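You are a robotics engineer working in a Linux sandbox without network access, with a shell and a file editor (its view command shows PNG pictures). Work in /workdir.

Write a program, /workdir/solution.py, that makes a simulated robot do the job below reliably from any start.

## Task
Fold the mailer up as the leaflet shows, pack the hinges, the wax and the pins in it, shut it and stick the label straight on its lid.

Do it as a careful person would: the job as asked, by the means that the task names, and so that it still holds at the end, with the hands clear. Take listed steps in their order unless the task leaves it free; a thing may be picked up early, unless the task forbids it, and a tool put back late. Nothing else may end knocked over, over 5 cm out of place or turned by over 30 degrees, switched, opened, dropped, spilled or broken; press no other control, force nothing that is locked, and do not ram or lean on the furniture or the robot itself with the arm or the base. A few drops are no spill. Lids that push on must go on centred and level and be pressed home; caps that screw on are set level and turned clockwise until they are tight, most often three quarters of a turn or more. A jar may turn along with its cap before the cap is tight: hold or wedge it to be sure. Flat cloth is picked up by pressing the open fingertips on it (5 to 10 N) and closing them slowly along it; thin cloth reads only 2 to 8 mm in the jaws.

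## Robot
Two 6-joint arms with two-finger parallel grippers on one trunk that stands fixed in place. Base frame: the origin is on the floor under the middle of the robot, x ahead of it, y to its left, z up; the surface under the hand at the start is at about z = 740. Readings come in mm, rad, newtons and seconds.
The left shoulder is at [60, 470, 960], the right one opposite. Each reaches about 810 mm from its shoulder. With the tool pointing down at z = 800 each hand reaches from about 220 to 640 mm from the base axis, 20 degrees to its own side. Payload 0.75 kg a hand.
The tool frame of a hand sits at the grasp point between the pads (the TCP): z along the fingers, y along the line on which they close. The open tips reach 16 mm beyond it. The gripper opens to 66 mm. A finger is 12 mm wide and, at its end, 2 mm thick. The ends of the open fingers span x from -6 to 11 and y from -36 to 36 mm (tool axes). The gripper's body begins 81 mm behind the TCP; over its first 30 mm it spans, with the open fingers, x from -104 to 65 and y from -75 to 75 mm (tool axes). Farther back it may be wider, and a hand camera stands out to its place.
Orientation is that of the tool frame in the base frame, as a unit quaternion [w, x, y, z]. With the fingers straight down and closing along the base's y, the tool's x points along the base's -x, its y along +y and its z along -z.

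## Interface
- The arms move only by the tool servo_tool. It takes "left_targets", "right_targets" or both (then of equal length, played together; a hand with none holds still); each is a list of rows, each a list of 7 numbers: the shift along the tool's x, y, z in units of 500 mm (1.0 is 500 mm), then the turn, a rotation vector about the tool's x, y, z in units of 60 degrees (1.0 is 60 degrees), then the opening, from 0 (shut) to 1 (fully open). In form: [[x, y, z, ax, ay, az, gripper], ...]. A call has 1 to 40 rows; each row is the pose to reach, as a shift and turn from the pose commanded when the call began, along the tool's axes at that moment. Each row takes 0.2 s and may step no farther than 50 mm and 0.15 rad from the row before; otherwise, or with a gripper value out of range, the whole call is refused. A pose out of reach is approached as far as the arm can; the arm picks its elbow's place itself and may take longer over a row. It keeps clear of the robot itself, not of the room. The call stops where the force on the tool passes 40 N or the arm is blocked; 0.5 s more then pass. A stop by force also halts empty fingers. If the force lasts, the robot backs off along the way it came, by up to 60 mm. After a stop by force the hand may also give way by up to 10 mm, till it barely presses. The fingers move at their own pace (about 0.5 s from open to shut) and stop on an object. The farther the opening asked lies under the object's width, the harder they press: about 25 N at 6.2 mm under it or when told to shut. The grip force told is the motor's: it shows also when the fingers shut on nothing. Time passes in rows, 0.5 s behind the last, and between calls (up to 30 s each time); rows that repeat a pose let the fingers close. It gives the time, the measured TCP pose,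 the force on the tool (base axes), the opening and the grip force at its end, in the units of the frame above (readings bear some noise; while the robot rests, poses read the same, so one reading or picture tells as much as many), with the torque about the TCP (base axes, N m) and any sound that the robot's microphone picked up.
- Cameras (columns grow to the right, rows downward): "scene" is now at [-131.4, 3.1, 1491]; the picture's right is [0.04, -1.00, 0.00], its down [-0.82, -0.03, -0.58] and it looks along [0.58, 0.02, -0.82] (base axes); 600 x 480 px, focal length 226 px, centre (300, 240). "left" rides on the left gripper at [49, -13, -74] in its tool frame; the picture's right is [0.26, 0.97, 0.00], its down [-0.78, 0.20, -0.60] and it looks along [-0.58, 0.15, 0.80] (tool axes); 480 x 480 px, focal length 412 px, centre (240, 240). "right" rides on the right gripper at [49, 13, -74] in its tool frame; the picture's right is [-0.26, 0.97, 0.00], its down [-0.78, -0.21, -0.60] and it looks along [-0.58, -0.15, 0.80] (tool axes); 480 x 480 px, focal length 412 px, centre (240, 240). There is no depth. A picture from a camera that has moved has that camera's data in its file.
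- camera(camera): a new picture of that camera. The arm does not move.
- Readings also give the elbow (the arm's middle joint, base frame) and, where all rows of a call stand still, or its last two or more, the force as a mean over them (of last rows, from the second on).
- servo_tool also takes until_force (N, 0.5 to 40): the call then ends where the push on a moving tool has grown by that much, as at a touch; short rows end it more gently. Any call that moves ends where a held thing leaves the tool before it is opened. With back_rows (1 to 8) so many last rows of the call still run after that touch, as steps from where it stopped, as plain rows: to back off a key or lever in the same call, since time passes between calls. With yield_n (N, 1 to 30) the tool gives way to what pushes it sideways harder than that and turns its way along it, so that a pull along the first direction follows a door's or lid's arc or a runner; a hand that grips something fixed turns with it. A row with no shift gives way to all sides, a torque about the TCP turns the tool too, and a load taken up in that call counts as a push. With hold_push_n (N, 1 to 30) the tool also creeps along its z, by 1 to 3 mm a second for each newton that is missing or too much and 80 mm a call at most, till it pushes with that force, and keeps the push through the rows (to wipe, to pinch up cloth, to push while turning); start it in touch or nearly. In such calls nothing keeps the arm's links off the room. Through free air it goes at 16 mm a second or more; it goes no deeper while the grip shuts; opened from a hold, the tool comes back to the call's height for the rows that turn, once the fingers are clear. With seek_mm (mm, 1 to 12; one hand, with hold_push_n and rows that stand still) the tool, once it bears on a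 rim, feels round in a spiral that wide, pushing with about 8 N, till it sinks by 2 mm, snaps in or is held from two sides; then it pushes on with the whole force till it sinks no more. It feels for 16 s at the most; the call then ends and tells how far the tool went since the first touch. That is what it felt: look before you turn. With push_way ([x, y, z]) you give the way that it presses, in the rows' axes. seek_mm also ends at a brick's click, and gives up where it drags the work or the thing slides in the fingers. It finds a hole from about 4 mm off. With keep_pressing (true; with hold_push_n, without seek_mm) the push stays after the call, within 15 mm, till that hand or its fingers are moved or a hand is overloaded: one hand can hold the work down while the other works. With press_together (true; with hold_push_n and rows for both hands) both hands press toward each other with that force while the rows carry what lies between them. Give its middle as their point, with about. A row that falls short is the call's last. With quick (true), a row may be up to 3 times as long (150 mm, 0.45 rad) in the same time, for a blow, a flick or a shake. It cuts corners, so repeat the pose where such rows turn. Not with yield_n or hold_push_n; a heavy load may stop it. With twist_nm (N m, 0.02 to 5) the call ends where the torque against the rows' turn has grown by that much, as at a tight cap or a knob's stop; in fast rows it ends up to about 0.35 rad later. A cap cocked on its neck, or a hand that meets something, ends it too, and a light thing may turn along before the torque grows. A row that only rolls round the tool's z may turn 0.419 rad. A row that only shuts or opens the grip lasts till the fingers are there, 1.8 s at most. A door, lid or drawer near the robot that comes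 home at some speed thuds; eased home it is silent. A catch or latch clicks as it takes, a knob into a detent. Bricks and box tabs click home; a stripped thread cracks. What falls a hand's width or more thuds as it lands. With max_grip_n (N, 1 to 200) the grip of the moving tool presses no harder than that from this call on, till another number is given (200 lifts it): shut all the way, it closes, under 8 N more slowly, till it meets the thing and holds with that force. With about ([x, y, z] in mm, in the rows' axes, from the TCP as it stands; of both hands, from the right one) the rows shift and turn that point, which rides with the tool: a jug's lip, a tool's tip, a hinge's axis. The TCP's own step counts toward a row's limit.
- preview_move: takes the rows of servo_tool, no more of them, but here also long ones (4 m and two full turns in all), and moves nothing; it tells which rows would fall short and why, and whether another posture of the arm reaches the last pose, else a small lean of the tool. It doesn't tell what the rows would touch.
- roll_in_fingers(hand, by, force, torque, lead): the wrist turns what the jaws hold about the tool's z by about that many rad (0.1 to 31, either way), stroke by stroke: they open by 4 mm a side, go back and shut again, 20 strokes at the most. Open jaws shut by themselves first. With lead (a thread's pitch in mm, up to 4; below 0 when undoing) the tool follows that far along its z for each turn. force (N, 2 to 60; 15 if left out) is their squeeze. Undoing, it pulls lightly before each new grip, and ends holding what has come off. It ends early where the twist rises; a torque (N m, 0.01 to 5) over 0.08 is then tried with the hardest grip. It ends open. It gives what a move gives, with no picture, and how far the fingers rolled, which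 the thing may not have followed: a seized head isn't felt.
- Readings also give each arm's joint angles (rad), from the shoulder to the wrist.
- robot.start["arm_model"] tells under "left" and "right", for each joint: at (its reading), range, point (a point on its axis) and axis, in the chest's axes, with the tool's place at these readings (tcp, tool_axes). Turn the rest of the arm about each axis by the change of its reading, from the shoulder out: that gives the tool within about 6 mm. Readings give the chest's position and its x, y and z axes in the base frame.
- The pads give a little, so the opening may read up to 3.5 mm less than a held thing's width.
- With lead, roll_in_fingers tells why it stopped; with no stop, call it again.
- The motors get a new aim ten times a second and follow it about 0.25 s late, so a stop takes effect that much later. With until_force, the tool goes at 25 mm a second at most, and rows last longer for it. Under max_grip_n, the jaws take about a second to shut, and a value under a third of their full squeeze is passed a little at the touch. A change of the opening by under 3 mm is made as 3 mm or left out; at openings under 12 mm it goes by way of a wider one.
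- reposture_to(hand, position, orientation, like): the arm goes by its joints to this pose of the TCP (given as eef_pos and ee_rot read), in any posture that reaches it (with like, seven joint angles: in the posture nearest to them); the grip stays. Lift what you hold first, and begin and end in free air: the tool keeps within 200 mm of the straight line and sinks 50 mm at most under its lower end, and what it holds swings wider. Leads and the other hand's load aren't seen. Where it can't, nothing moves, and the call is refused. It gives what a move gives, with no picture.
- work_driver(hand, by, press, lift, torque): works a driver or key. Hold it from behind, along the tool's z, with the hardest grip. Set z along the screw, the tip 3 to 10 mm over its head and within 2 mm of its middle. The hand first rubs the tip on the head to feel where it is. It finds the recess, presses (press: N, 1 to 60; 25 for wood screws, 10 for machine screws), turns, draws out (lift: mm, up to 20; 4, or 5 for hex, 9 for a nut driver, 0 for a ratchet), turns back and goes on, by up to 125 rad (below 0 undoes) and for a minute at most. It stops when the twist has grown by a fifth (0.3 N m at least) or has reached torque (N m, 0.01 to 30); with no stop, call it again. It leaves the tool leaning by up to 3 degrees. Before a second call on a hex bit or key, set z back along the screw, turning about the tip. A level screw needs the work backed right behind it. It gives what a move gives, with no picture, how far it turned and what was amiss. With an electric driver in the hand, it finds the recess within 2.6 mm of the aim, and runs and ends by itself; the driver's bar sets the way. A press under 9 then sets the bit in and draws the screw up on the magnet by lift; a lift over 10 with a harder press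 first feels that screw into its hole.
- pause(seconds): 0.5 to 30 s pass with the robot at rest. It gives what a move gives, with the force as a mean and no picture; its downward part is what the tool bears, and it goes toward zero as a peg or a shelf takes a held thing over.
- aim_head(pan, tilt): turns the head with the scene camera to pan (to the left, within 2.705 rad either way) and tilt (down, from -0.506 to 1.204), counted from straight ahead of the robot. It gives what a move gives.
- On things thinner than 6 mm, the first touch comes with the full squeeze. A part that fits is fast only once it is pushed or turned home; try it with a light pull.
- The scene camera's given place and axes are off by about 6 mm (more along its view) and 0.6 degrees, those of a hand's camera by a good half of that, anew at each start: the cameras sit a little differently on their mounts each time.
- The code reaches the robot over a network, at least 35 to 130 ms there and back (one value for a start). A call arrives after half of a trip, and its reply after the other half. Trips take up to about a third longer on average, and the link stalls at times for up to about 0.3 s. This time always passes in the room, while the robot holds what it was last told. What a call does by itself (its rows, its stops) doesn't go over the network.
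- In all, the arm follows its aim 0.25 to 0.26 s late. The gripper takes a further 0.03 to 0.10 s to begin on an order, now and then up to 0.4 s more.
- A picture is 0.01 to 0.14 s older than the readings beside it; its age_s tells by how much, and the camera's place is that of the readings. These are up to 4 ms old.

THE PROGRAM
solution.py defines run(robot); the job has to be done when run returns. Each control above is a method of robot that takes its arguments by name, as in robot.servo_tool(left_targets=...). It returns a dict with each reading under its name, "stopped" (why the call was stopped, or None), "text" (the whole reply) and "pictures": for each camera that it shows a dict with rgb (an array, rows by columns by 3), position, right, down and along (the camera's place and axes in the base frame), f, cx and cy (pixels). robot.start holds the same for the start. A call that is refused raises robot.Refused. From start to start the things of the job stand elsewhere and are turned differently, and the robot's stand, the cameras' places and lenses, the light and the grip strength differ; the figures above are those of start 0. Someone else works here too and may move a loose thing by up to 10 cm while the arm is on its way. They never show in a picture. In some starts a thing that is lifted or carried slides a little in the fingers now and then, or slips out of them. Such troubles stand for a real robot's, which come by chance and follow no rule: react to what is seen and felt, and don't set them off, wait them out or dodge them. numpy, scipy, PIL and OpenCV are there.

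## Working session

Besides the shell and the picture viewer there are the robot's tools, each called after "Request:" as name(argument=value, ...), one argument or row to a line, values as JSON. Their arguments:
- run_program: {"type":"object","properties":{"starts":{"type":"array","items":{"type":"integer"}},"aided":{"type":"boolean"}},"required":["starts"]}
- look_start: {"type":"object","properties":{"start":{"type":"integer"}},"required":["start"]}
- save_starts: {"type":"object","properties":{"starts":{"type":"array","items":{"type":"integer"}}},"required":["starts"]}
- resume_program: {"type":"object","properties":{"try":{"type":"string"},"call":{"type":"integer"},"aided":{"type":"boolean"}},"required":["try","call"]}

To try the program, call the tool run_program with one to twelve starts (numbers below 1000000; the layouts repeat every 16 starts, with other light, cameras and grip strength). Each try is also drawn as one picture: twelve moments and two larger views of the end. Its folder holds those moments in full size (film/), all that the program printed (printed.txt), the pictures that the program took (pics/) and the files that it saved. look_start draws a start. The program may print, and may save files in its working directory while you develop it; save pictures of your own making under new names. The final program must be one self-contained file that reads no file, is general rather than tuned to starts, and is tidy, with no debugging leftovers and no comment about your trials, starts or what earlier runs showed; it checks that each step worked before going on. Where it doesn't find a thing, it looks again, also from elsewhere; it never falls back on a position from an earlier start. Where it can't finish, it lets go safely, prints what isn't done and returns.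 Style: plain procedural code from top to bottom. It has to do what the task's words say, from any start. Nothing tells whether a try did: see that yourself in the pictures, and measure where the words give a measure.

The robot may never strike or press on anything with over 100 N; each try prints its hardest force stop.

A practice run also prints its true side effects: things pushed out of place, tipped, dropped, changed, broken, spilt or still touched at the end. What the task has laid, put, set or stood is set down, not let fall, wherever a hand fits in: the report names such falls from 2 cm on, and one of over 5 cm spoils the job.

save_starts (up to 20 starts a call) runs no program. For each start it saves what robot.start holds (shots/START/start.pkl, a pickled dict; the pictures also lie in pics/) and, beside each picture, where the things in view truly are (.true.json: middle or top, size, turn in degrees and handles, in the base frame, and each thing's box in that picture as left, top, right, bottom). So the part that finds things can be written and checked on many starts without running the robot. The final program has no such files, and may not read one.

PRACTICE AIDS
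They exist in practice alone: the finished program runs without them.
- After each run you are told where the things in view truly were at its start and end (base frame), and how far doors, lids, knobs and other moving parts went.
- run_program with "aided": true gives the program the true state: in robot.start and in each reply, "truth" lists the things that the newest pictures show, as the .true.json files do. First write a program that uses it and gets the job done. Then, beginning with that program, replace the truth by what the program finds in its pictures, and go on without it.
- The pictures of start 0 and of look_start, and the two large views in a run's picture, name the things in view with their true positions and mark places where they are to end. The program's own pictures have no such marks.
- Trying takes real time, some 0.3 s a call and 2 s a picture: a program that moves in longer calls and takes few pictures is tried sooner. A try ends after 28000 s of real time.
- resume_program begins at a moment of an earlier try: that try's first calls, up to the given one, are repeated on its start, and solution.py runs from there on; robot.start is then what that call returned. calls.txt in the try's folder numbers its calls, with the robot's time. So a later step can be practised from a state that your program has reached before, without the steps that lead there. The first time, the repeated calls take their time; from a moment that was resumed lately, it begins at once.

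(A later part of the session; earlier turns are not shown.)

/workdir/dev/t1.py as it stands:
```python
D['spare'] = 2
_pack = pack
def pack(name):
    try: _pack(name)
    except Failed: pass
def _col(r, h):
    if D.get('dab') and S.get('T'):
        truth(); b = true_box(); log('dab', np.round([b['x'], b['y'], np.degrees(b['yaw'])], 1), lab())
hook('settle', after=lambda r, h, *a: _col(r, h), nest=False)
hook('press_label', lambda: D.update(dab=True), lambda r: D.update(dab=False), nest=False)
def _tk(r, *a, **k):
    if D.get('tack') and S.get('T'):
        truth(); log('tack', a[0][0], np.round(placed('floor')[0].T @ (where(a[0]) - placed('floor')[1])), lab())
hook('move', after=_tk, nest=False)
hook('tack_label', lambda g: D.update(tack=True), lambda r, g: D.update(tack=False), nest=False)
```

```bash
cd /workdir/dev; cat p5_plan.py p90_pack.py; cat t1.py dbg.py; cat sim.py; ls ../runs | tail -30
```

```text
def lean(azimuth, elevation, roll, tilt=0.0):
    """The tool with its body toward an azimuth, at an elevation; roll 0 has the camera on top; tilt tips it toward the mailer's front."""
    back, e = rot_z(np.radians(azimuth))[:, 0], np.radians(elevation)
    return turn([1, 0, 0], tilt) @ frame(-np.cos(e) * back - np.sin(e) * UP, np.cos(e) * UP - np.sin(e) * back) @ rot_z(np.radians(roll))


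def room(points, box=None):
    """Way points given in the mailer's frame (from the middle of its floor's card), as way points of the room."""
    M, origin = placed('floor', box)
    return [(origin + M @ p, M @ R, grip, M @ push, tool_point) for p, R, grip, push, tool_point in points]


HULL = np.vstack([BODY, TIP, -200 * UP])
HULL = 8 * np.unique(np.round(np.linspace(HULL[:, None], HULL, 14).reshape(-1, 3) / 8), axis=0)


def hands_apart(a, b):
    """The least distance between two hands at way points."""
    return cKDTree(a[0] + HULL @ a[1].T).query(b[0] + HULL @ b[1].T)[0].min()


def height_at(points, heights):
    column, row = np.moveaxis(np.round(cells(points)).astype(int), -1, 0)
    return heights[np.clip(row, 0, heights.shape[0] - 1), np.clip(column, 0, heights.shape[1] - 1)]


def strain(h, p, R, load=0.0, heights=True):
    """For runs of poses (along the last axis): how near they come to the arm's limits. Under 1 they are in easy reach and clear of things."""
    q = ik(h, p, R) - S['cal'][h][:6]
    wrist = p - 200 * R[..., 2] - shoulder(h)
    over = [(np.hypot(wrist[..., 0], wrist[..., 1]) - 500) / (80 + 0.25 * np.minimum(wrist[..., 2] + 15, 0)), (np.linalg.norm(wrist, axis=-1) - 530) / 60,
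            (q[..., 1] - 1) / 0.21, (q[..., 2] - 2.3) / 0.5, (np.abs(q[..., 3]) - 1.5) / 1.2, (q[..., 4] - 1.6) / 0.45, (0.8 - q[..., 4]) / 0.55, (np.abs(q[..., 5]) - 2.2) / 0.65]
    heading = wrist * [1, 1, 0] / np.hypot(wrist[..., :1], wrist[..., 1:2])
    over += [load * np.abs(np.cross(heading, R[..., 2])[..., 2]) / 8, load * (heading * R[..., 2]).sum(-1) / 8]
    worst = np.array(np.maximum(np.max(over, (0, -1)), 9 * (np.abs(np.diff(q, axis=-2)) > 2.5).any((-1, -2))))
    near = worst < 1.3
    body = p[near][..., None, :] + np.vstack([BODY, TIP]) @ R[near].swapaxes(-1, -2)
    things = height_at(body, S['bulk'])
    things = things * (heights | (things > 40))
    hits = ((things > 0) & (body[..., 2] < TABLE + 1.1 * things + 6)) | ((body[..., 0] < 200) & (body[..., 2] < 858))
    hits[..., 0] |= ((wrist[near] + shoulder(h))[..., ::2] < [215, 886]).all(-1)
    tips = [body[..., -1, :] + side * (np.asarray(load) > 0)[..., None] * R[near][..., 1] for side in (-42, 42)]
    off_table = (body[..., -1, 2] < TABLE + 6) & (height_at(np.array(tips), S['table']) == 0).any(0)
    worst[near] = np.maximum(worst[near], 9 * (hits.any(-1) | off_table).any(-1))
    return worst


def strain_at(h, points, places):
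    """The strain of way points in the mailer's frame, with the mailer at each of the places (x, y, yaw)."""
    M, origin = rot_z(places[:, 2])[:, None], np.c_[places[:, :2], np.full(len(places), TABLE + 1.5)][:, None]
    p, R = np.array([point[0] for point in points]), np.array([point[1] for point in points])
    return strain(h, origin + (M @ p[..., None])[..., 0], M @ R, np.array([20.0 * (point[3][2] < -15) for point in points]))


def here():
    return np.array([[S['box'][k] for k in ('x', 'y', 'yaw')]])


def other(h):
    return HANDS[h == 'left']


def best_ways(job, places):
    """A job lists, for the working hand and then for the helping one, the ways it could go. Gives, for each working hand, the strains of all ways."""
    hands, job = (job[-1:], job[:-1]) if job[-1] in HANDS else (HANDS, job)
    wrists = [np.mean([p - 200 * R[:, 2] for way in ways for p, R, *_ in way], 0) for ways in job]
    apart = (rot_z(places[:, 2]) @ (wrists[0] - wrists[-1]))[:, 1]
    return {h: [np.array([strain_at(hand, way, places) for way in ways]) + 9 * (apart * SIDE[h] < -90) for hand, ways in zip((h, other(h)), job)] for h in hands}


def job_strain(job, places):
    """A tuple lists jobs of which any one will do."""
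    if len(places) > 2000:
        return np.concatenate([job_strain(job, part) for part in np.array_split(places, 2)])
    if isinstance(job, tuple):
        return np.min([job_strain(variant, places) for variant in job], 0)
    return np.min([np.max([part.min(0) for part in parts], 0) for parts in best_ways(job, places).values()], 0)


def choose(job):
    """The working hand and the easiest way for each hand, with the mailer where it is."""
    job = min(job, key=lambda variant: job_strain(variant, here())[0]) if isinstance(job, tuple) else job
    table = best_ways(job, here())
    h = min(table, key=lambda hand: max(part.min() for part in table[hand]))
    return [h] + [ways[part.argmin()] for ways, part in zip(job, table[h])]


GRID = np.stack(np.meshgrid(np.arange(245, 530, 15.0), np.arange(-105, 316, 15.0), np.radians(np.arange(-180, 180, 7.5)), indexing='ij'), -1)


def gap(a, b):
    """How far two places of the mailer are apart, in steps of the grid."""
    return np.hypot(np.linalg.norm((a - b)[..., :2], axis=-1) / 15, wrap((a - b)[..., 2]) / np.radians(7.5))


def crowding(places):
    """For the mailer at each place: 0 where it is free, 1 where it would nudge a small box, more where it may not go."""
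    points = np.vstack([rims(at_origin(S['box']))[0][::5], [(u, v, TABLE) for u in (-104, 104) for v in (-60, 60)]])
    points = points @ rot_z(places[:, 2]).swapaxes(1, 2) + np.c_[places[:, :2], np.zeros(len(places))][:, None]
    things = height_at(points, S['heights'])
    things = np.where(points[..., 2] < TABLE + things + 8, things, 0).max(1)
    on_table = height_at(points[:, -4:], S['table']).all(1)
    return np.where((things > 40) | (points[..., 0] < np.where(points[..., 2] > TABLE + 60, 210, 140)).any(1) | ~on_table, 100, things > 0)


def slide_costs():
    """What it takes to slide the mailer to each place of the grid, whether that place is a tight one, and a function that gives the way there."""
    start, shape, steps = here()[0], GRID.shape[:3], np.array([step for step in np.ndindex(3, 3, 3) if step != (1, 1, 1)])
    toll, away = 1 + 12 * np.array([crowding(row.reshape(-1, 3)) for row in GRID]).reshape(shape), gap(GRID, start)

    def neighbours(values, outside):
        padded = np.pad(np.pad(values, ((1, 1), (1, 1), (0, 0)), constant_values=outside), ((0, 0), (0, 0), (1, 1)), 'wrap')
        return np.array([padded[i:, j:, k:][:shape[0], :shape[1], :shape[2]] for i, j, k in steps])

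    usable, grips, first = (toll < 100) | (away < 5), 0, 0
    for kind, _, strains in slide_holds(np.vstack([start, GRID[usable]])):
        firmness, grip = np.clip((0.95 - strains) / 0.3, 0, 1) + 0.015 * (strains < 1.06), np.zeros(shape, np.float32)
        grip[usable] = firmness[1:]
        grips = grips + np.minimum(grip, neighbours(grip, 0)) * ((kind != 'fingers') | (steps[:, 2] == 1))[:, None, None, None]
        first = first + np.minimum(grip, firmness[0]) * ((kind != 'fingers') | (np.abs(wrap(GRID[..., 2] - start[2])) < 0.07))
    prices = (np.minimum(toll, np.where(away < 5, 60, np.inf)) + 0.6 / (grips + 0.0005)) * np.linalg.norm(steps - 1, axis=1)[:, None, None, None]
    cost = direct = np.where(away < 1.8, (np.minimum(toll, 60) + 0.6 / (first + 0.0005)) * away, np.inf)
    for _ in range(70):
        options = neighbours(cost, np.inf) + prices
        cost = np.minimum(cost, options.min(0))

    def way_to(index):
        nodes = [np.unravel_index(index, shape)]
        while cost[nodes[0]] < direct[nodes[0]]:
            nodes.insert(0, tuple((nodes[0] + steps[options[:, nodes[0][0], nodes[0][1], nodes[0][2]].argmin()] - 1) % shape))
        return np.array([start] + [GRID[node] for node in nodes])

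    return np.where(toll < 100, cost, np.inf).ravel(), ((toll > 1) | (grips.max(0) < 0.5)).ravel(), way_to


def route(jobs, later, also):
    """A way over the table to a place where one of the jobs and all in also can be done with ease; more jobs and the later ones are a gain."""
    cost, tight, way_to = slide_costs()
    places, nodes = GRID.reshape(-1, 3), np.flatnonzero(cost < 2500)
    strains = np.array([job_strain(job, places[nodes]) for job in jobs])
    nodes, strains = nodes[strains.min(0) < 1.08], strains[:, strains.min(0) < 1.08]
    if not len(nodes):
        return here()
    worst = np.max([strains.min(0)] + [np.minimum(job_strain(job, places[nodes]), 2) for job in also], 0)
    easy = np.zeros(GRID.shape[:3])
    easy.flat[nodes] = worst < 0.93
    leeway = uniform_filter(easy, 3, mode=('nearest', 'nearest', 'wrap')).flat[nodes]
    score, going = cost[nodes] * 0.5 + 10 * tight[nodes] + 30 * worst ** 2 + 100 * (worst > 0.88) - 30 * leeway - 14 * (strains < 0.75).sum(0), 1
    for job in later:
        going = np.minimum(going, np.clip((0.95 - job_strain(job, places[nodes])) / 0.25, 0, 1))
        score -= 12 * going
    return way_to(nodes[score.argmin()])


SLOTS = {'wax': 0, 'hinges': -45, 'pins': 46}


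def item_searches(name):
    """Where to look for a small box: where it was last, where the scene camera shows its colour, in the mailer, then all over."""
    if name in S['items']:
        yield S['items'][name][0][:2]
    for h in HANDS:
        park(h)
    yield from item_spots(look('scene'), name)
    yield here()[0, :2]
    yield from (np.array([x, y]) for y in (430, 580, 280, 130) for x in (320, 450, 580))


def find_item(name):
    """Finds a small box by the left hand's camera from straight above it."""
    park('right')
    for target in item_searches(name):
        for _ in range(3):
            item, miss = item_in(look_down('left', np.r_[target, TABLE + 20], 260), name)
            if item is None:
                break
            if miss < 3.2 + 3 * in_mailer(item) and np.linalg.norm(item[0][:2] - target) < 45:
                S['items'][name] = item
                return item
            target = item[0][:2]
    raise Failed('the %s cannot be found' % name)


def grasp_at(place, size, R):
    """The fingertips round a small box, with the tool turned by R in the box's own frame."""
    return at([*place[:2], TABLE + place[3] + size[2] - 12], rot_z(place[2]) @ R, grip=(size[1] + 18) / 66)


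def ease(*points):
    return max(strain('left', np.array([p, p + 70 * UP]), np.array([R, R]), heights=False) for p, R, *_ in points)


def low_over(size):
    """A rule for travel that carries a small box no higher than the things on the way ask for."""
    heights, points = S['heights'].copy(), rims(S['box'])[0]
    column, row = np.round(cells(points)).astype(int).T
    np.maximum.at(heights, (row, column), points[:, 2] - TABLE)
    heights = cv2.dilate(np.maximum(heights, 26), disk(10))
    parts = np.vstack([BODY, [(x, y, 30 + size[2] - 26) for x in (-40, 0, 40) for y in (-20, 20)]])
    return lambda p, R: (TABLE + 16 + height_at(p + parts @ R.T, heights) - (p + parts @ R.T)[:, 2]).max()


def lowest_stops(size, grasp, target):
    """Stops on the way to a slot that keep a small box low, and their price: it goes round the raised lid, not over it, and comes in over the front wall."""
    u, v, _ = placed('floor')[0].T
    slot, lift = in_box_frame(target[0] + target[1] @ TIP)[0], low_over(size)
    starts = [grasp, shifted(grasp, 40 * UP + 110 * unit((shoulder('left') - grasp[0]) * [1, 1, 0]))]
    fronts = [shifted(target, 68 * UP - back * v) for back in (120, 90, 60, 0)]
    corners = [shifted(target, (side - slot) * u + along * v + 40 * UP) for side in (-230, -170, 170, 230) for along in (-120, -50, 20, 90)]
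    points, last = starts + corners + fronts, len(starts + corners)

    @lru_cache(None)
    def price(a, b):
        p, R, _ = crossing('left', points[a], points[b], lift)
        return (np.maximum(p[:, 2] - target[0][2], 45) ** 3).sum() * (1 + 99 * (strain('left', p, R, heights=False) > 1))

    ways = [first + corner + [front] for first in ([0], [0, 1]) for corner in [[]] + [[k] for k in range(2, last)] for front in range(last, len(points))]
    total, way = min((sum(map(price, way, way[1:])), way) for way in ways)
    return total, [points[k] for k in way[1:]]


def shift_item(name, item, grasp, stops, target):
    """Takes a small box by some stops to a way point, and tells whether it set it down there. Where it has been moved or is lost, the hand just rises."""
    h, size = 'left', item[1]

    def held():
        return abs(S['reply'][h + '_gripper_width'] - size[1]) < 6

    travel(h, shifted(grasp, 45 * UP))
    settle(h)
    view, top = look(h), item_corners(*item)[:4]
    inside = project(view, np.vstack([top.mean(0), 0.6 * top.mean(0) + 0.4 * top]))
    if np.nanmean(sample(item_mask(view, name, 50).astype(np.float32), inside)) < 0.7:
        return False
    move(h, grasp, step=10)
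    settle(h)
    jaws(h, 0, 18)
    for stop in stops:
        if held():
            travel(h, with_grip(stop, 0), lift=low_over(size))
    for height, step in ((stops[-1][0][2] - target[0][2], 20), (28, 9), (0, 7)):
        settle(h)
        if held():
            move(h, with_grip(shifted(target, height * UP), 0), step=step)
    set_down, S['items'][name] = held(), (np.r_[where(h)[:2], item[0][2] + np.arctan2(*(aimed(h)[1] @ grasp[1].T)[1::-1, 0]), 0], size)
    jaws(h, size[1] + 5)
    move(h, at(where(h) + 75 * UP, aimed(h)[1]), step=10)
    return set_down


def draw_nearer(item):
    """Presses the fingertips on a small box that cannot be taken where it lies, and drags it toward the middle of the hand's reach."""
    top = item_corners(*item)[:4].mean(0)
    x, y, _ = shoulder('left') - top
    R = lean(np.degrees(np.arctan2(y, x)), np.interp(np.hypot(x, y), (400, 620), (85, 52)), 180)
    drag({'left': [at(top + k * np.sign(np.hypot(x, y) - 400) * unit([x, y, 0]), R, np.array([6.0, 0, 16]), 0) for k in range(0, 91, 15)]})


def set_aside(name, item):
    """Sets a small box down on a free spot at the left, if there is one."""
    for h in HANDS:
        park(h)
    map_things(look('scene'))
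    reach, (place, size) = np.hypot(MAP_X - 60, MAP_Y - 470), item
    free = (cv2.erode(S['free'] * S['table'], disk(15)) > 0) & (reach > 270) & (reach < 520) & (MAP_Y > 480)
    if free.any():
        k = np.where(free, np.minimum(MAP_Y, 640) - 0.4 * np.abs(MAP_X - 400), -np.inf).argmax()
        turns = [(rot_z(half) @ turn([0, 1, 0], pitch) @ DOWN, abs(pitch) / 100) for half in (0, np.pi) for pitch in (0, -15, 15, -30, 30)]
        R, _ = min(turns, key=lambda option: max(ease(grasp_at(place, size, option[0])), 0.5) + option[1])
        targets = [(grasp_at((MAP_X.flat[k], MAP_Y.flat[k], yaw, 0), size, R), abs(np.sin(yaw)) / 2) for yaw in np.radians(range(0, 360, 15))]
        target, _ = min(targets, key=lambda option: max(ease(option[0]), 0.6) + option[1] + 9 * (ease(option[0]) > 0.95))
        if ease(grasp_at(place, size, R), target) < 1:
            shift_item(name, item, grasp_at(place, size, R), [shifted(target, 40 * UP)], target)
        elif not in_mailer(item):
< truncated lines 275-407 >
...k, sh in SHAPES.items():
        R, p = placed(k, box); P = np.c_[sh, np.zeros(len(sh))] @ R.T + p
        for a, b in zip(P, np.roll(P, -1, 0)):
            L = np.linspace(a, b, 12); L = L[(L - v['eye']) @ v['axes'][:, 2] > 15]
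            if len(L) > 1: cv2.polylines(im, [np.round(project(v, L).clip(-3000, 3000) * 16).astype(np.int32)], False, (0, 0, 255), 1, cv2.LINE_AA, 4)
    for g in HANDS:
        for s in (-1, 1): cv2.circle(im, tuple(np.round(project(v, where(g, TIP + [0, s * S['reply'][g + '_gripper_width'] / 2, 0])).clip(-3000, 3000)).astype(int).tolist()), 3, (255, 255, 0), 1)
    cv2.putText(im, name, (5, 20), 0, 0.6, (255, 0, 0), 2); cv2.imwrite('shot_%04d.png' % S['robot'].n, im)
    return v
def lab():
    L = S['T'].get('label'); b = true_box()
    return L and ('label' + '?' * ('label' not in S['fresh']), rot_z(-b['yaw']) @ (np.array(L['centre']) - [b['x'], b['y'], TABLE]), round(wrap(L['yaw'] - np.degrees(b['yaw']), 360)), L['tilt'])
def hook(name, before=None, after=None, nest=True):
    f = globals()[name]
    def g(*a, **k):
        if before: before(*a, **k)
        D['depth'] += nest
        try: r = f(*a, **k)
        except (Failed, Bumped) as e: log('X', name, e); raise
        finally: D['depth'] -= nest
        if after: after(r, *a, **k)
        return r
    globals()[name] = g
def _step(name):
    def before(*a, **k): mark(name); log(name.upper(), *[x for x in a if isinstance(x, (str, list))], 't=%d' % (time.time() - D['t0']))
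    hook(name, before)
for n_ in 'calibrate clear_table pinch_up fold_back fold_front fold_ear square_up roll_side pack fold_wing fold_tuck tuck_in press_lid stick_label tack_label press_label back_out'.split(): _step(n_)
def _look(view, name): view['raw'] = D.get('raw')
hook('look', after=_look)
def _premeasure(views, guesses): D['prior'] = dict(S['box']); D['guesses'] = [dict(g) for g in guesses]
def _measured(ok, views, guesses):
    b, box = true_box(), S['box']; D['nv'] += 1
    keep = [dict({k: v[k] for k in ('name', 'f', 'centre', 'given', 'joints', 'eye', 'axes')}, jpg=cv2.imencode('.jpg', np.asarray(v['raw'], np.uint8), [cv2.IMWRITE_JPEG_QUALITY, 95])[1]) for v in views]
    pickle.dump(dict(views=keep, prior=D['prior'], guesses=D['guesses'], fast=S['fast'], true=b, fresh=[k for k in PANELS if fresh(k)], cal=S['cal'], mount=S['mount'], items=S['items'], got=dict(box)), open('views_%04d.pkl' % S['robot'].n, 'wb'))
    off = ' '.join('%s%+.0f' % (SHORT(k), box[k] - b[k]) for k in PANELS if fresh(k) and k not in locked(box) and abs(box[k] - b[k]) > 5)
    log('seen' if ok else 'UNSEEN', views[0]['name'][0], np.array([box['x'] - b['x'], box['y'] - b['y'], np.degrees(wrap(box['yaw'] - b['yaw']))]), len(views), state() if S.get('T') else state(box), off and '| ' + off)
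hook('make_out', _premeasure, _measured)
hook('route', after=lambda r, *a: log('route', len(r), r[-1] * [1, 1, 57.3]))
def _plan(r, path, f):
    if not r: return log('no hold')
    n = len(next(iter(r[2].values()))); log('slide', r[1], r[0], *[h[0] for h in r[2]], '%d/%d' % (n, len(path)), path[n - 1] * [1, 1, 57.3])
hook('plan_slide', after=_plan)
hook('drag', after=lambda r, ways: log('  end', *[x for h in ways for x in (np.round(where(h, ways[h][0][4]) - aimed(h)[0] - aimed(h)[1] @ ways[h][0][4]), np.round(S['push'][h]), np.round(S['reply'][h + '_force']))]))
hook('choose', after=lambda r, job: log('by', r[0], '%.2f' % job_strain(job, here())[0]))
hook('adjust', after=lambda r, learn: D.update(misfit=r) if learn else None)
hook('calibrate', after=lambda r, h: log('cal %.2f' % D['misfit'], [sum(f['name'] == h for f in p['fits']) for p in S['places']], np.degrees(S['cal'][h][:6]), S['cal'][h][6:9], S['cal'][h][12:15]), nest=False)
def _item(r, name):
    t = S['T'].get(name); log('item', name, r[0][:2], r[1][2], t and (r[0][:2] - t['centre'][:2], round(wrap(np.degrees(r[0][2]) - t['yaw'], 180)), t['foot_top_z'], t['tilt']), in_box_frame(item_corners(*r)).mean(0)[:2] if in_mailer(r) else '')
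hook('find_item', after=_item)
hook('item_in', after=lambda r, view, name: r[1] > 2.5 and log('item?', name, round(r[1], 1)))
hook('shift_item', lambda name, item, grasp, stops, target: log('shift', name, '%.2f %.2f' % (ease(grasp), ease(target)), target[0], *[in_box_frame(s[0]).round() for s in stops]))
hook('jaws', after=lambda r, h, w, *a: w == 0 and log('grip', h[0], r, S['reply'][h + '_gripper_force']))
def _stroke(r, h, points, *a):
    if D['peek'] and S.get('T'): truth()
    brief(h, 'stroke %.0fN' % np.linalg.norm(S['push'][h]), points[-1][4])
hook('stroke', after=_stroke)
def _label(r):
    L = S['T'].get('label'); log('label', S['label'] * [1, 1, 57.3], L and (S['label'][:2] - L['centre'][:2], round(wrap(np.degrees(S['label'][2]) - L['yaw'], 360), 1)), len(S['label_grips']))
hook('find_label', after=_label)
hook('peel_label', lambda grip: log('peel', grip, S['label_grips'][grip]))
hook('label_error', after=lambda r, c: log('label off', rot_z(-S['box']['yaw']) @ r[0], round(r[1], 1), lab()))
hook('snap', after=lambda r, *a: r[1] < 0.6 and log('snap share', r[1]))
hook('lid_still_up', after=lambda r, a, b: (log('lid up share %.2f' % r), cv2.imwrite('lidup_%04d.png' % S['robot'].n, np.hstack([np.exp(a['shade']), np.exp(b['shade'])]).clip(0, 255).astype(np.uint8))))
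def _snap(r, view, image, corners, spread, reaches):
    if view['name'] == 'left':
        pickle.dump(dict(view=dict({k: view[k] for k in ('name', 'f', 'centre', 'given', 'joints', 'eye', 'axes')}, jpg=cv2.imencode('.jpg', np.asarray(view['raw'], np.uint8), [cv2.IMWRITE_JPEG_QUALITY, 92])[1]),
                         corners=corners, spread=spread, got=r, box=dict(S['box']), true=true_box(), label=S.get('T', {}).get('label'), tip=where('right')), open('snap_%04d.pkl' % S['robot'].n, 'wb'))
hook('snap', after=_snap)
hook('press_on', after=lambda r, h, point, force=12: -S['push'][h][2] < force - 0.1 and log('eased', force, S['push'][h][2].round(1), S['reply'][h + '_force'][2]), nest=False)
hook('take_stock', lambda h: 'aim' in S and h in S['aim'] and log('stock', h, __import__('sys')._getframe(2).f_code.co_name, np.round(fk(h, joints(h))[0] - fk(h, S['aim'][h])[0])), nest=False)
_run, _begin = run, begin
def begin(robot):
    _begin(robot); note(robot.start)
def run(robot):
    try: _run(Counted(robot, 0))
    except Exception: log('CRASH', traceback.format_exc()[-900:]); print('crash')
    log('END t=%d' % (time.time() - D['t0']), state() if S.get('T') else '', lab() if S.get('T') else '')
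def go_on(robot, options):
    """options: (try, call, keyword of the line of run to begin with)"""
    import glob
    for name, n, word in options:
        line = open(glob.glob('/workdir/runs/%s*' % name)[0] + '/calls.txt').read().split('\n')[n - 1].split()
        if abs(float(line[1]) - robot.start['t']) < 0.3: break
    else: raise Exception('no such moment %s' % robot.start['t'])
    robot.start['pictures'] = dict(pickle.load(open('/workdir/shots/0/start.pkl', 'rb'))['pictures'], **robot.start.get('pictures', {}))
    restore(robot, name, n); note(robot.start); log('RESUME', name, n)
    src = open('/workdir/dev/p99_run.py').read(); body = src[src.index('    try:'):].split('\n')
    k = next(i for i, l in enumerate(body) if word in l)
    try: exec('if 1:\n' + '\n'.join(body[:1] + body[k:]), dict(globals(), robot=robot))
    except Exception: log(traceback.format_exc()); raise
    log('END t=%d' % (time.time() - D['t0']), state() if S.get('T') else '', lab() if S.get('T') else '')
_work = work
def work(what, left, action, tries=4, needed=True):
    return _work(what, left, action, min(tries, len(left()) + D.get('spare', 9)), needed)
WATCH = {'roll_side': 'helper', 'fold_wing': 'scene', 'fold_tuck': 'scene', 'tuck_in': 'scene', 'press_lid': 'scene'}
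def _watching(name):
    f = globals()[name]
    def g(*a):
        D['watch'] = name; D['hand'] = None
        try: return f(*a)
        finally: D['watch'] = None
    globals()[name] = g
for n_ in WATCH: _watching(n_)
def _quiet(name):
    f = globals()[name]
    def g(*a, **k):
        w, D['watch'] = D.get('watch'), None
        try: return f(*a, **k)
        finally: D['watch'] = w
    globals()[name] = g
for n_ in 'bring locate lift_flaps take_up lift_off travel press_on draw_back back_out settle'.split(): _quiet(n_)
hook('choose', after=lambda r, job: D.update(hand=r[0]), nest=False)
def _watch(tag):
    if not (D.get('watch') and D.get('hand') and S.get('T')): return
    h = D['hand']; before = true_box()
    truth(other(h) if WATCH[D['watch']] == 'helper' else 'scene')
    b = true_box(); M, o = placed('floor'); out = []
    for g in (h, other(h)):
        if where(g)[2] < TABLE + 260: out += [g[0], np.round(M.T @ (where(g) - o)).astype(int), np.round(M.T @ (where(g) - aimed(g)[0] - aimed(g)[1] @ TIP)).astype(int), 'F', np.round(M.T @ np.array(S['reply'][g + '_force'])).astype(int), 'g%.0f/%.0f' % (S['reply'][g + '_gripper_width'], S['reply'][g + '_gripper_force'])]
    keys = [k for k in PANELS if (k[:3] in ('out', 'top', 'inn') and 3 < b['outer' + k[-1]]) == (D['watch'] == 'roll_side') and (k[:3] in ('out', 'top', 'inn')) == (D['watch'] == 'roll_side') and 'ear' not in k and k not in ('front', 'back') and fresh(k, 0)]
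    log('w', tag, *out, '|', np.round(M.T @ [b['x'] - S['box']['x'], b['y'] - S['box']['y'], 0])[:2].astype(int), round(np.degrees(wrap(b['yaw'] - S['box']['yaw']))), *['%s%.0f' % (SHORT(k), b[k]) for k in keys])
hook('together', after=lambda r, *a: D.get('watch') != 'roll_side' and _watch('t'), nest=False)
hook('move', after=lambda r, *a, **k: _watch('m'), nest=False)
hook('jaws', after=lambda r, *a: _watch('j'), nest=False)
def note_pinch(level, card, table, w): log('pinch level %.1f card %.1f table %.1f w %.1f g %.1f' % (level, card - TABLE, table - TABLE, w, S['reply'][D.get('by') + '_gripper_force']), np.round(S['reply'][D.get('by') + '_force']))
hook('choose', after=lambda r, job: D.update(by=r[0]), nest=False)
def _pj(r, h, w, *a):
    if D.get('in_pinch') and a == (10,): log('pinch w %.1f g %.1f' % (r, S['reply'][h + '_gripper_force']), np.round(S['reply'][h + '_force']), 'z %.1f' % (where(h)[2] - TABLE))
hook('jaws', after=_pj, nest=False)
hook('pinch_up', lambda *a: D.update(in_pinch=True), lambda *a: D.update(in_pinch=False), nest=False)
import sys, time, pickle, json, glob, gzip, os
exec(open('/workdir/final.py').read())
exec(open('/workdir/dev/off.py').read().replace("exec(open('/workdir/solution.py').read())", ''))
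np.set_printoptions(precision=0, suppress=True)
real_map, real_look, rc, rp = map_things, look, choose, plan_slide
for seed in map(int, sys.argv[1:] or range(16)):
    n = seed % 16; t0 = time.time(); map_things, look = real_map, real_look; rng = np.random.default_rng(seed)
    fake_heights(n); T = S['T']; H = S['heights']
    S['heights'] = H * ((H > 40) | (MAP_Y > 470)); S['bulk'] = np.maximum(S['heights'], cv2.dilate(S['heights'] * (S['heights'] > 40), disk(5)))
    S['label'] = np.r_[T['label']['centre'][:2], np.radians(T['label']['yaw'])]
    folders = sorted(f for f in glob.glob('/workdir/runs/1[1-9]*_start*') if int(f.split('start')[-1]) % 16 == n and int(f.split('/')[-1][:3]) >= 117 and os.path.exists(f + '/log.txt') and 'PINCH_UP' in open(f + '/log.txt').read() and 'RESUME' not in open(f + '/log.txt').read())
    if folders:
        k = int(next(l for l in open(folders[0] + '/log.txt') if 'PINCH_UP' in l).split()[0])
        _, s, m = pickle.load(gzip.open(folders[0] + '/mark_%d.pkl' % k, 'rb'))
        S.update({k: v.astype(np.float32 if k in ('heights', 'bulk') else np.uint8) for k, v in m.items()}); S['items'] = s['items']
        if seed >= 16 or 1: S['cal'] = s['cal']
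    if seed >= 16:
        for _ in range(500):
            S['box'].update(x=rng.uniform(290, 470), y=rng.uniform(-10, 215), yaw=rng.uniform(-np.pi, np.pi))
            if crowding(here())[0] == 0: break
    out = ['(%.0f,%.0f,%.0f)' % tuple(here()[0] * [1, 1, 57.3])]; S['trained'] = ['left']
    def nop(*a, **k): return True
    for f in 'park look map_things move travel settle wait press_on lift_off stroke follow together find_item peel_label lay_label back_out evidence'.split(): globals()[f] = nop
    def locate(*a):
        x = rng.normal(size=3) * ((7, 7, 0.05) if sys._getframe(1).f_code.co_name == 'slide' else (3, 3, 0.015))
        for k, d in zip(('x', 'y', 'yaw'), x): S['box'][k] += d
    S['reply'] = dict(S['reply'], left_gripper_force=9, right_gripper_force=9)
    def lid_still_up(*a): return 0
    def jaws(*a): S['clicks'] += 2; return 0
    def where(h, point=TIP): return S['last'][h][0] + S['last'][h][1] @ point
    def move(h, *points, **k): S.setdefault('last', {})[h] = points[-1]; return True
    def aimed(h): return S['last'][h][:2]
    def choose(job):
        r = rc(job); out.append('%s%s%.0f' % (sys._getframe(1 + (sys._getframe(1).f_code.co_name == 'take_up')).f_code.co_name.replace('fold_', '')[:3], r[0][0].upper(), 10 * job_strain(job, here())[0])); return r
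    def plan_slide(path, f):
        r = rp(path, f)
        if not r: out.append('NOHOLD'); return r
        n = len(next(iter(r[2].values()))); worst = slide_holds(path[:n])[r[0]][2].max()
        out.append('%s%s%s(%.0f,%.0f,%.0f)' % (r[1][0], '!' * int(worst > 0.99) + '!' * int(worst > 1.08), '>' if n == len(path) else '~', *(path[n - 1] * [1, 1, 57.3]))); return r
    try:
        nv = len(blank_views('right')[0]); label = S.pop('label')
        if nv < 100: bring([middle_job()], [[pinch_ways('tuck')], back_job()]); out.append('v%d' % len(blank_views('right')[0]))
        S['trained'].append('right'); S['label'] = label; S['label_grips'] = label_grips()
        fold_back(0); S['box'].update({'tuck': 20., 'back ear-': -14., 'back ear+': -14., 'back': 83., 'lid': -32.}); locate(); fold_front(0); locate(); lift_flaps('inner-', 'inner+')
        work('ear', lambda: under(65, 'back ear-', 'front ear-', 'back ear+', 'front ear+'), fold_ear, 10)
        work('roll', unrolled, roll_side, 7)
        work('wing', lambda: under(79, 'wing-', 'wing+'), fold_wing, 6)
        bring([pack_job()], [tuck_job(), shut_job(), label_job()]); out.append('pack')
        S['items'] = {k: (np.r_[spot('floor', SLOTS[k], 0)[:2], S['box']['yaw'] + np.pi / 2, 0], ITEMS[k]) for k in ITEMS}
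        fold_tuck(0); locate(); tuck_in(0); locate(); press_lid(); locate(); bring([label_job(11)], limit=0.8); out.append('lab%.0f' % (10 * job_strain(label_job(11), here())[0])); press_label()
    except Failed as e: out.append('FAILED %s' % e)
    print(seed, '%.0fs' % (time.time() - t0), sum('(' in o for o in out) - 1, ' '.join(out), flush=True)
125_start84
125_start86
125_start87
125_start88
125_start91
125_start95
126_start111
126_start113
126_start114
126_start115
126_start116
126_start117
126_start118
126_start121
126_start122
126_start123
126_start124
126_start125
127_start130
127_start131
127_start132
127_start133
127_start134
127_start135
127_start136
127_start137
127_start138
127_start139
127_start140
127_start143
```

```bash
cd /workdir; cat dev/w3.py; cat runs/127_start140/printed.txt | tail -40; cat dev/t1.py; sed -n 1,75p dev/dbg.py
```

```text
import glob,re,pickle,numpy as np
rows=[]
for r in sorted(glob.glob('runs/12[256]_*')+glob.glob('runs/119_*')):
    L=open(r+'/log.txt').read().split('\n'); inr=False; last=None
    for i,l in enumerate(L):
        if re.search(r'^ *\d+  [A-Z_]+ ',l) and 'SQUARE' not in l and 'PINCH' not in l and 'TEXT' not in l: inr='ROLL_SIDE' in l
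        if ' seen ' in l: last=int(l.split()[0])
        if inr and ' stroke ' in l:
            v=pickle.load(open(r+'/views_%04d.pkl'%last,'rb')); t,g=v['true'],v['got']
            f=lambda k:float((re.findall(' '+re.escape(k)+r'[:?](-?\d+)',l) or [0])[0])
            e=[e for e in '-+' if t['outer'+e]<78 and (f('o'+e)>3.5 or f('i'+e)>30)]
            e=e[0] if e else '?'
            if e=='?': rows.append(r[5:]+' ? '+l[:150]); continue
            nxt=[x for x in L[i+1:i+60] if ' seen ' in x or 'click' in x or ' X ' in x][:1]
            rows.append('%s %s%s walls %.0f %.0f ears %.0f %.0f (est %.0f %.0f) o%.0f i%.0f -> o%.0f t%.0f i%.0f %s'%(r[5:].replace('start',''),e,'2' if max(t['outer-'],t['outer+'])>80 else '1',t['front'],t['back'],t['front ear'+e],t['back ear'+e],g['front ear'+e],g['back ear'+e],t['outer'+e],t['inner'+e],f('o'+e),f('t'+e),f('i'+e),'' if nxt and 'click' in nxt[0] else 'FAIL '+(nxt[0][5:60] if nxt else '')))
print(len(rows))
for x in rows:
    m=re.search(r'walls (\d+) (\d+) ears (\d+) (\d+) \(est (-?\d+) (-?\d+)\).*-> o(\d+) t(-?\d+) i(\d+)',x)
    if not m: print(x); continue
    a=list(map(int,m.groups()))
    if 'FAIL' in x or max(a[:2])>89 or min(a[2:6])<83 or a[8]>52 or a[6]<85: print(x)
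Next step: fold back (back)
Next step: pinch up (tuck)
Next step: fold front (front)
Next step: pinch up (front)
Backing out: stopped in row 2 (left hand): the force on the tool passed its limit at 40 N (the readings are from after the stop); the commanded pose is now the measured one
Next step: fold front (front)
Next step: pinch up (inner-, inner+)
Next step: pinch up (inner+)
Next step: fold ear (back ear-, front ear-, back ear+, front ear+)
Next step: fold ear (front ear-, back ear+, front ear+)
Next step: fold ear (back ear+, front ear+)
Next step: fold ear (front ear+)
Next step: roll side (-, +)
Next step: square up (front, back)
Next step: roll side (+)
Backing out: the finger is not on the ridge
Next step: roll side (+)
Next step: roll side (+)
Backing out: the finger is not on the ridge
Next step: roll side (+)
Backing out: the finger is not on the ridge
Next step: roll side (+)
Backing out: the finger is not on the ridge
Next step: roll side (+)
Not done, from this step on: a side wall does not lock
D['spare'] = 2
_pack = pack
def pack(name):
    try: _pack(name)
    except Failed: pass
def _col(r, h):
    if D.get('dab') and S.get('T'):
        truth(); b = true_box(); log('dab', np.round([b['x'], b['y'], np.degrees(b['yaw'])], 1), lab())
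hook('settle', after=lambda r, h, *a: _col(r, h), nest=False)
hook('press_label', lambda: D.update(dab=True), lambda r: D.update(dab=False), nest=False)
def _tk(r, *a, **k):
    if D.get('tack') and S.get('T'):
        truth(); log('tack', a[0][0], np.round(placed('floor')[0].T @ (where(a[0]) - placed('floor')[1])), lab())
hook('move', after=_tk, nest=False)
hook('tack_label', lambda g: D.update(tack=True), lambda r, g: D.update(tack=False), nest=False)


import pickle, time, traceback
np.set_printoptions(precision=1, suppress=True, linewidth=250)
NAMES = {'front wall': 'front', 'back wall': 'back', 'lid': 'lid', 'tuck flap': 'tuck'}
for a_, b_ in (('left ', '-'), ('right ', '+')):
    NAMES.update({a_ + k: v + b_ for k, v in {'front ear': 'front ear', 'back ear': 'back ear', 'outer wall': 'outer', 'wall top': 'top', 'inner wall': 'inner', 'lid wing': 'wing'}.items()})
D = dict(depth=0, t0=time.time(), peek=True, sync=True, nv=0)
def log(*a):
    with open('log.txt', 'a') as f: print('%4d' % getattr(S.get('robot'), 'n', 0), ' ' * D['depth'], *a, file=f)
def note(reply):
    S.setdefault('T', {}).update({t['name']: t for t in reply.get('truth', [])})
    if reply.get('truth'):
        S['fresh'] = {t['name'] for t in reply['truth']}; S.setdefault('age', {}).update({t['name']: getattr(S.get('robot'), 'n', 0) for t in reply['truth']})
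def true_box():
    T = S.get('T', {}); box = dict(S['box'], **{k: T['mailer ' + n]['now'] for n, k in NAMES.items() if 'mailer ' + n in T})
    m, age = T.get('mailer'), S.get('age', {})
    if m and min(age.get('mailer %s wall top' % k, 0) for k in ('left', 'right')) > age.get('mailer', 0) and box['outer-'] > 80 and box['outer+'] > 80:
        a, b = (np.array(T['mailer %s wall top' % k]['centre'][:2]) for k in ('left', 'right'))
        m = dict(centre=(a + b) / 2, yaw=np.degrees(np.arctan2(*(b - a)[::-1])), tilt=0)
    if m: box.update(x=m['centre'][0], y=m['centre'][1], yaw=np.radians(m['yaw']), tilt=m['tilt'])
    return box
def fresh(k, within=6):
    return any(v == k and S['robot'].n - S.get('age', {}).get('mailer ' + n, -99) <= within for n, v in NAMES.items())
def sync():
    if D['sync']: S['box'].update({k: v for k, v in true_box().items() if k in PANELS and fresh(k)})
def truth(cam='scene'):
    S['robot'].camera(camera=cam)
SHORT = lambda k: k.replace('front ', 'f').replace('back ', 'b').replace('outer', 'o').replace('inner', 'i').replace('top', 't').replace('wing', 'w').replace('ear', 'e')
def state(b=None):
    t = b is None; b = b or true_box()
    return '(%.0f %.0f %.0f%s) ' % (b['x'], b['y'], np.degrees(wrap(b['yaw'])), ' t%d' % b['tilt'] if b.get('tilt') else '') + ' '.join('%s%s%.0f' % (SHORT(k), ':' if not t or fresh(k) else '?', b[k]) for k in PANELS if abs(b[k]) > 3.5 and not (k[-1] in '+-' and k[:4] != 'wing' and b['outer' + k[-1]] > 85 and b['inner' + k[-1]] > 84 and k[:5] != 'inner'))
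def brief(h, tag='', pt=TIP):
    p, R = aimed(h); M = rot_z(S['box']['yaw'])
    log(tag, h[0], 'e', np.round(M.T @ (where(h, pt) - p - R @ pt)).astype(int), 'F', np.round(M.T @ np.array(S['reply'][h + '_force'])).astype(int), 'g', round(S['reply'][h + '_gripper_width']), round(S['reply'][h + '_gripper_force']), state())
class Counted:
    def __init__(self, robot, n): self.robot, self.n, self.start, self.Refused = robot, n, robot.start, robot.Refused
    def __getattr__(self, name):
        def call(**k):
            try: r = getattr(self.robot, name)(**k)
            except self.Refused as e: log('REFUSED', e); raise
            self.n += 1
            note(r)
            if name == 'camera': D['raw'] = r['pictures'][k['camera']]['rgb']
            snd = [x for x in r['text'].split('\n') if 'sound' in x or 'click' in x or 'heard' in x or 'short by' in x]
            for x in r['text'].split('\n'):
                key = __import__('re').sub(r'[-0-9.,\[\] ]', '', x)[:60]
                if key not in D.setdefault('keys', set()):
                    D['keys'].add(key)
                    if self.n > 8: log('TEXT', x[:250])
            if snd or r.get('stopped'): log('!', r.get('stopped'), str(snd)[:160])
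            return r
        return call
def mark(name):
    pickle.dump((S['robot'].n, {k: v for k, v in S.items() if k not in ('robot', 'reply', 'heights', 'bulk', 'table', 'free')}, {k: S[k].astype(np.int16) for k in ('heights', 'bulk', 'table', 'free') if k in S}), __import__('gzip').open('mark_%d.pkl' % S['robot'].n, 'wb'))
def restore(robot, run, n):
    import glob, gzip
    folder = glob.glob('/workdir/runs/%s*' % run)[0]
    k = max(k for k in (int(f.split('_')[-1][:-4]) for f in glob.glob(folder + '/mark_*.pkl')) if k <= n)
    _, s, m = pickle.load(gzip.open(folder + '/mark_%d.pkl' % k, 'rb'))
    S.update(s, robot=Counted(robot, n), reply=getattr(robot, 'start', None)); S.update({k: v.astype(np.float32 if k in ('heights', 'bulk') else np.uint8) for k, v in m.items()})
    S.setdefault('fast', []); S.setdefault('bumped', False); S.setdefault('label_grip', None); S.setdefault('bent', {h: np.zeros(6) for h in HANDS})
    if k < n:
        S['box'].update(pickle.load(open(folder + '/views_%04d.pkl' % n, 'rb'))['got'])
        for h in HANDS if S['reply'] else (): take_stock(h)
def shot(h, name, box=None):
    v = look(h); im = np.ascontiguousarray(np.asarray(v['raw'], np.uint8)[..., ::-1])
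    for k, sh in SHAPES.items():
        R, p = placed(k, box); P = np.c_[sh, np.zeros(len(sh))] @ R.T + p
        for a, b in zip(P, np.roll(P, -1, 0)):
            L = np.linspace(a, b, 12); L = L[(L - v['eye']) @ v['axes'][:, 2] > 15]
            if len(L) > 1: cv2.polylines(im, [np.round(project(v, L).clip(-3000, 3000) * 16).astype(np.int32)], False, (0, 0, 255), 1, cv2.LINE_AA, 4)
    for g in HANDS:
        for s in (-1, 1): cv2.circle(im, tuple(np.round(project(v, where(g, TIP + [0, s * S['reply'][g + '_gripper_width'] / 2, 0])).clip(-3000, 3000)).astype(int).tolist()), 3, (255, 255, 0), 1)
    cv2.putText(im, name, (5, 20), 0, 0.6, (255, 0, 0), 2); cv2.imwrite('shot_%04d.png' % S['robot'].n, im)
```

```bash
cd /workdir; for r in runs/119_* runs/122_* runs/125_* runs/126_*; do n=$(grep -c ROLL_SIDE $r/log.txt); echo -n "$(basename $r):$n "; done; echo; sed -n 120,172p dev/p90_pack.py
```

```text
119_start44:2 119_start45:2 119_start46:2 119_start47:2 119_start48:2 119_start49:3 119_start52:0 119_start54:2 119_start56:2 119_start57:2 119_start58:2 119_start59:2 122_start61:2 122_start63:4 122_start65:4 122_start66:2 122_start67:2 122_start68:0 122_start69:2 122_start71:2 122_start72:2 122_start73:2 122_start74:2 122_start75:2 125_start100:2 125_start104:2 125_start76:2 125_start78:2 125_start79:0 125_start80:2 125_start84:0 125_start86:0 125_start87:2 125_start88:2 125_start91:2 125_start95:2 126_start111:2 126_start113:2 126_start114:2 126_start115:2 126_start116:2 126_start117:2 126_start118:2 126_start121:2 126_start122:2 126_start123:2 126_start124:2 126_start125:2 
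        if ease(grasp_at(place, size, R), target) < 1:
            shift_item(name, item, grasp_at(place, size, R), [shifted(target, 40 * UP)], target)
        elif not in_mailer(item):
            draw_nearer(item)


def clear_table():
    """Sets the small boxes that lie near the blank farther left, so that it has room to turn."""
    for name in ITEMS:
        find_item(name)
    for name in sorted(ITEMS, key=lambda name: -S['items'][name][0][1]):
        for _ in range(3):
            if S['items'][name][0][1] < 470:
                set_aside(name, S['items'][name])
                find_item(name)


def slot_ways(name, size):
    """A small box in the jaws, set down across the mailer's floor."""
    return [[at([SLOTS[name], 2, size[2] - 10], lean(-90, elevation, roll), grip=0)] for elevation, roll in ((90, 0), (80, 0), (70, 0), (70, 180))]


def pack_job():
    """The left hand reaches all slots, and the air before the front wall."""
    return [[sum(ways, [shifted(ways[0][0], [0, -120, 70])]) for ways in zip(*[slot_ways(name, ITEMS[name]) for name in SLOTS])], 'left']


def packed(name):
    corners = in_box_frame(item_corners(*S['items'][name]))
    return abs(corners[:, 0].mean() - SLOTS[name]) < 10 and np.abs(corners[:, 1]).max() < 55


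def pack(name):
    """Puts a small box into its slot, and looks whether it lies there. One that has slipped from the fingers is taken up again."""
    set_down = False
    for tries in range(8):
        place, size = item = find_item(name)
        if packed(name) and (set_down or tries > 5):
            return
        if tries:
            locate()
        bring([pack_job()], [tuck_job(), shut_job(), label_job()])
        pairs = [(grasp_at(place, size, rot_z(half) @ way[0][1]), room(way)[0]) for way in slot_ways(name, size) for half in (-np.pi / 2, np.pi / 2)]
        pairs = [pair for pair in pairs if ease(*pair) < 0.85] or [min(pairs, key=lambda pair: ease(*pair))]
        plans = [(ease(*pair), [shifted(pair[1], 30 * UP)]) if in_mailer(item) else lowest_stops(size, *pair) for pair in pairs]
        (grasp, target), (_, stops) = min(zip(pairs, plans), key=lambda option: option[1][0] * (1 + max(ease(*option[0]), 0.5)))
        try:
            park('right')
            set_down = shift_item(name, item, grasp, stops, target) if ease(grasp) < 1 else set_aside(name, item)
        except (Bumped, S['robot'].Refused):
            set_down = False
            back_out()
    raise Failed('the %s could not be packed' % name)
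```

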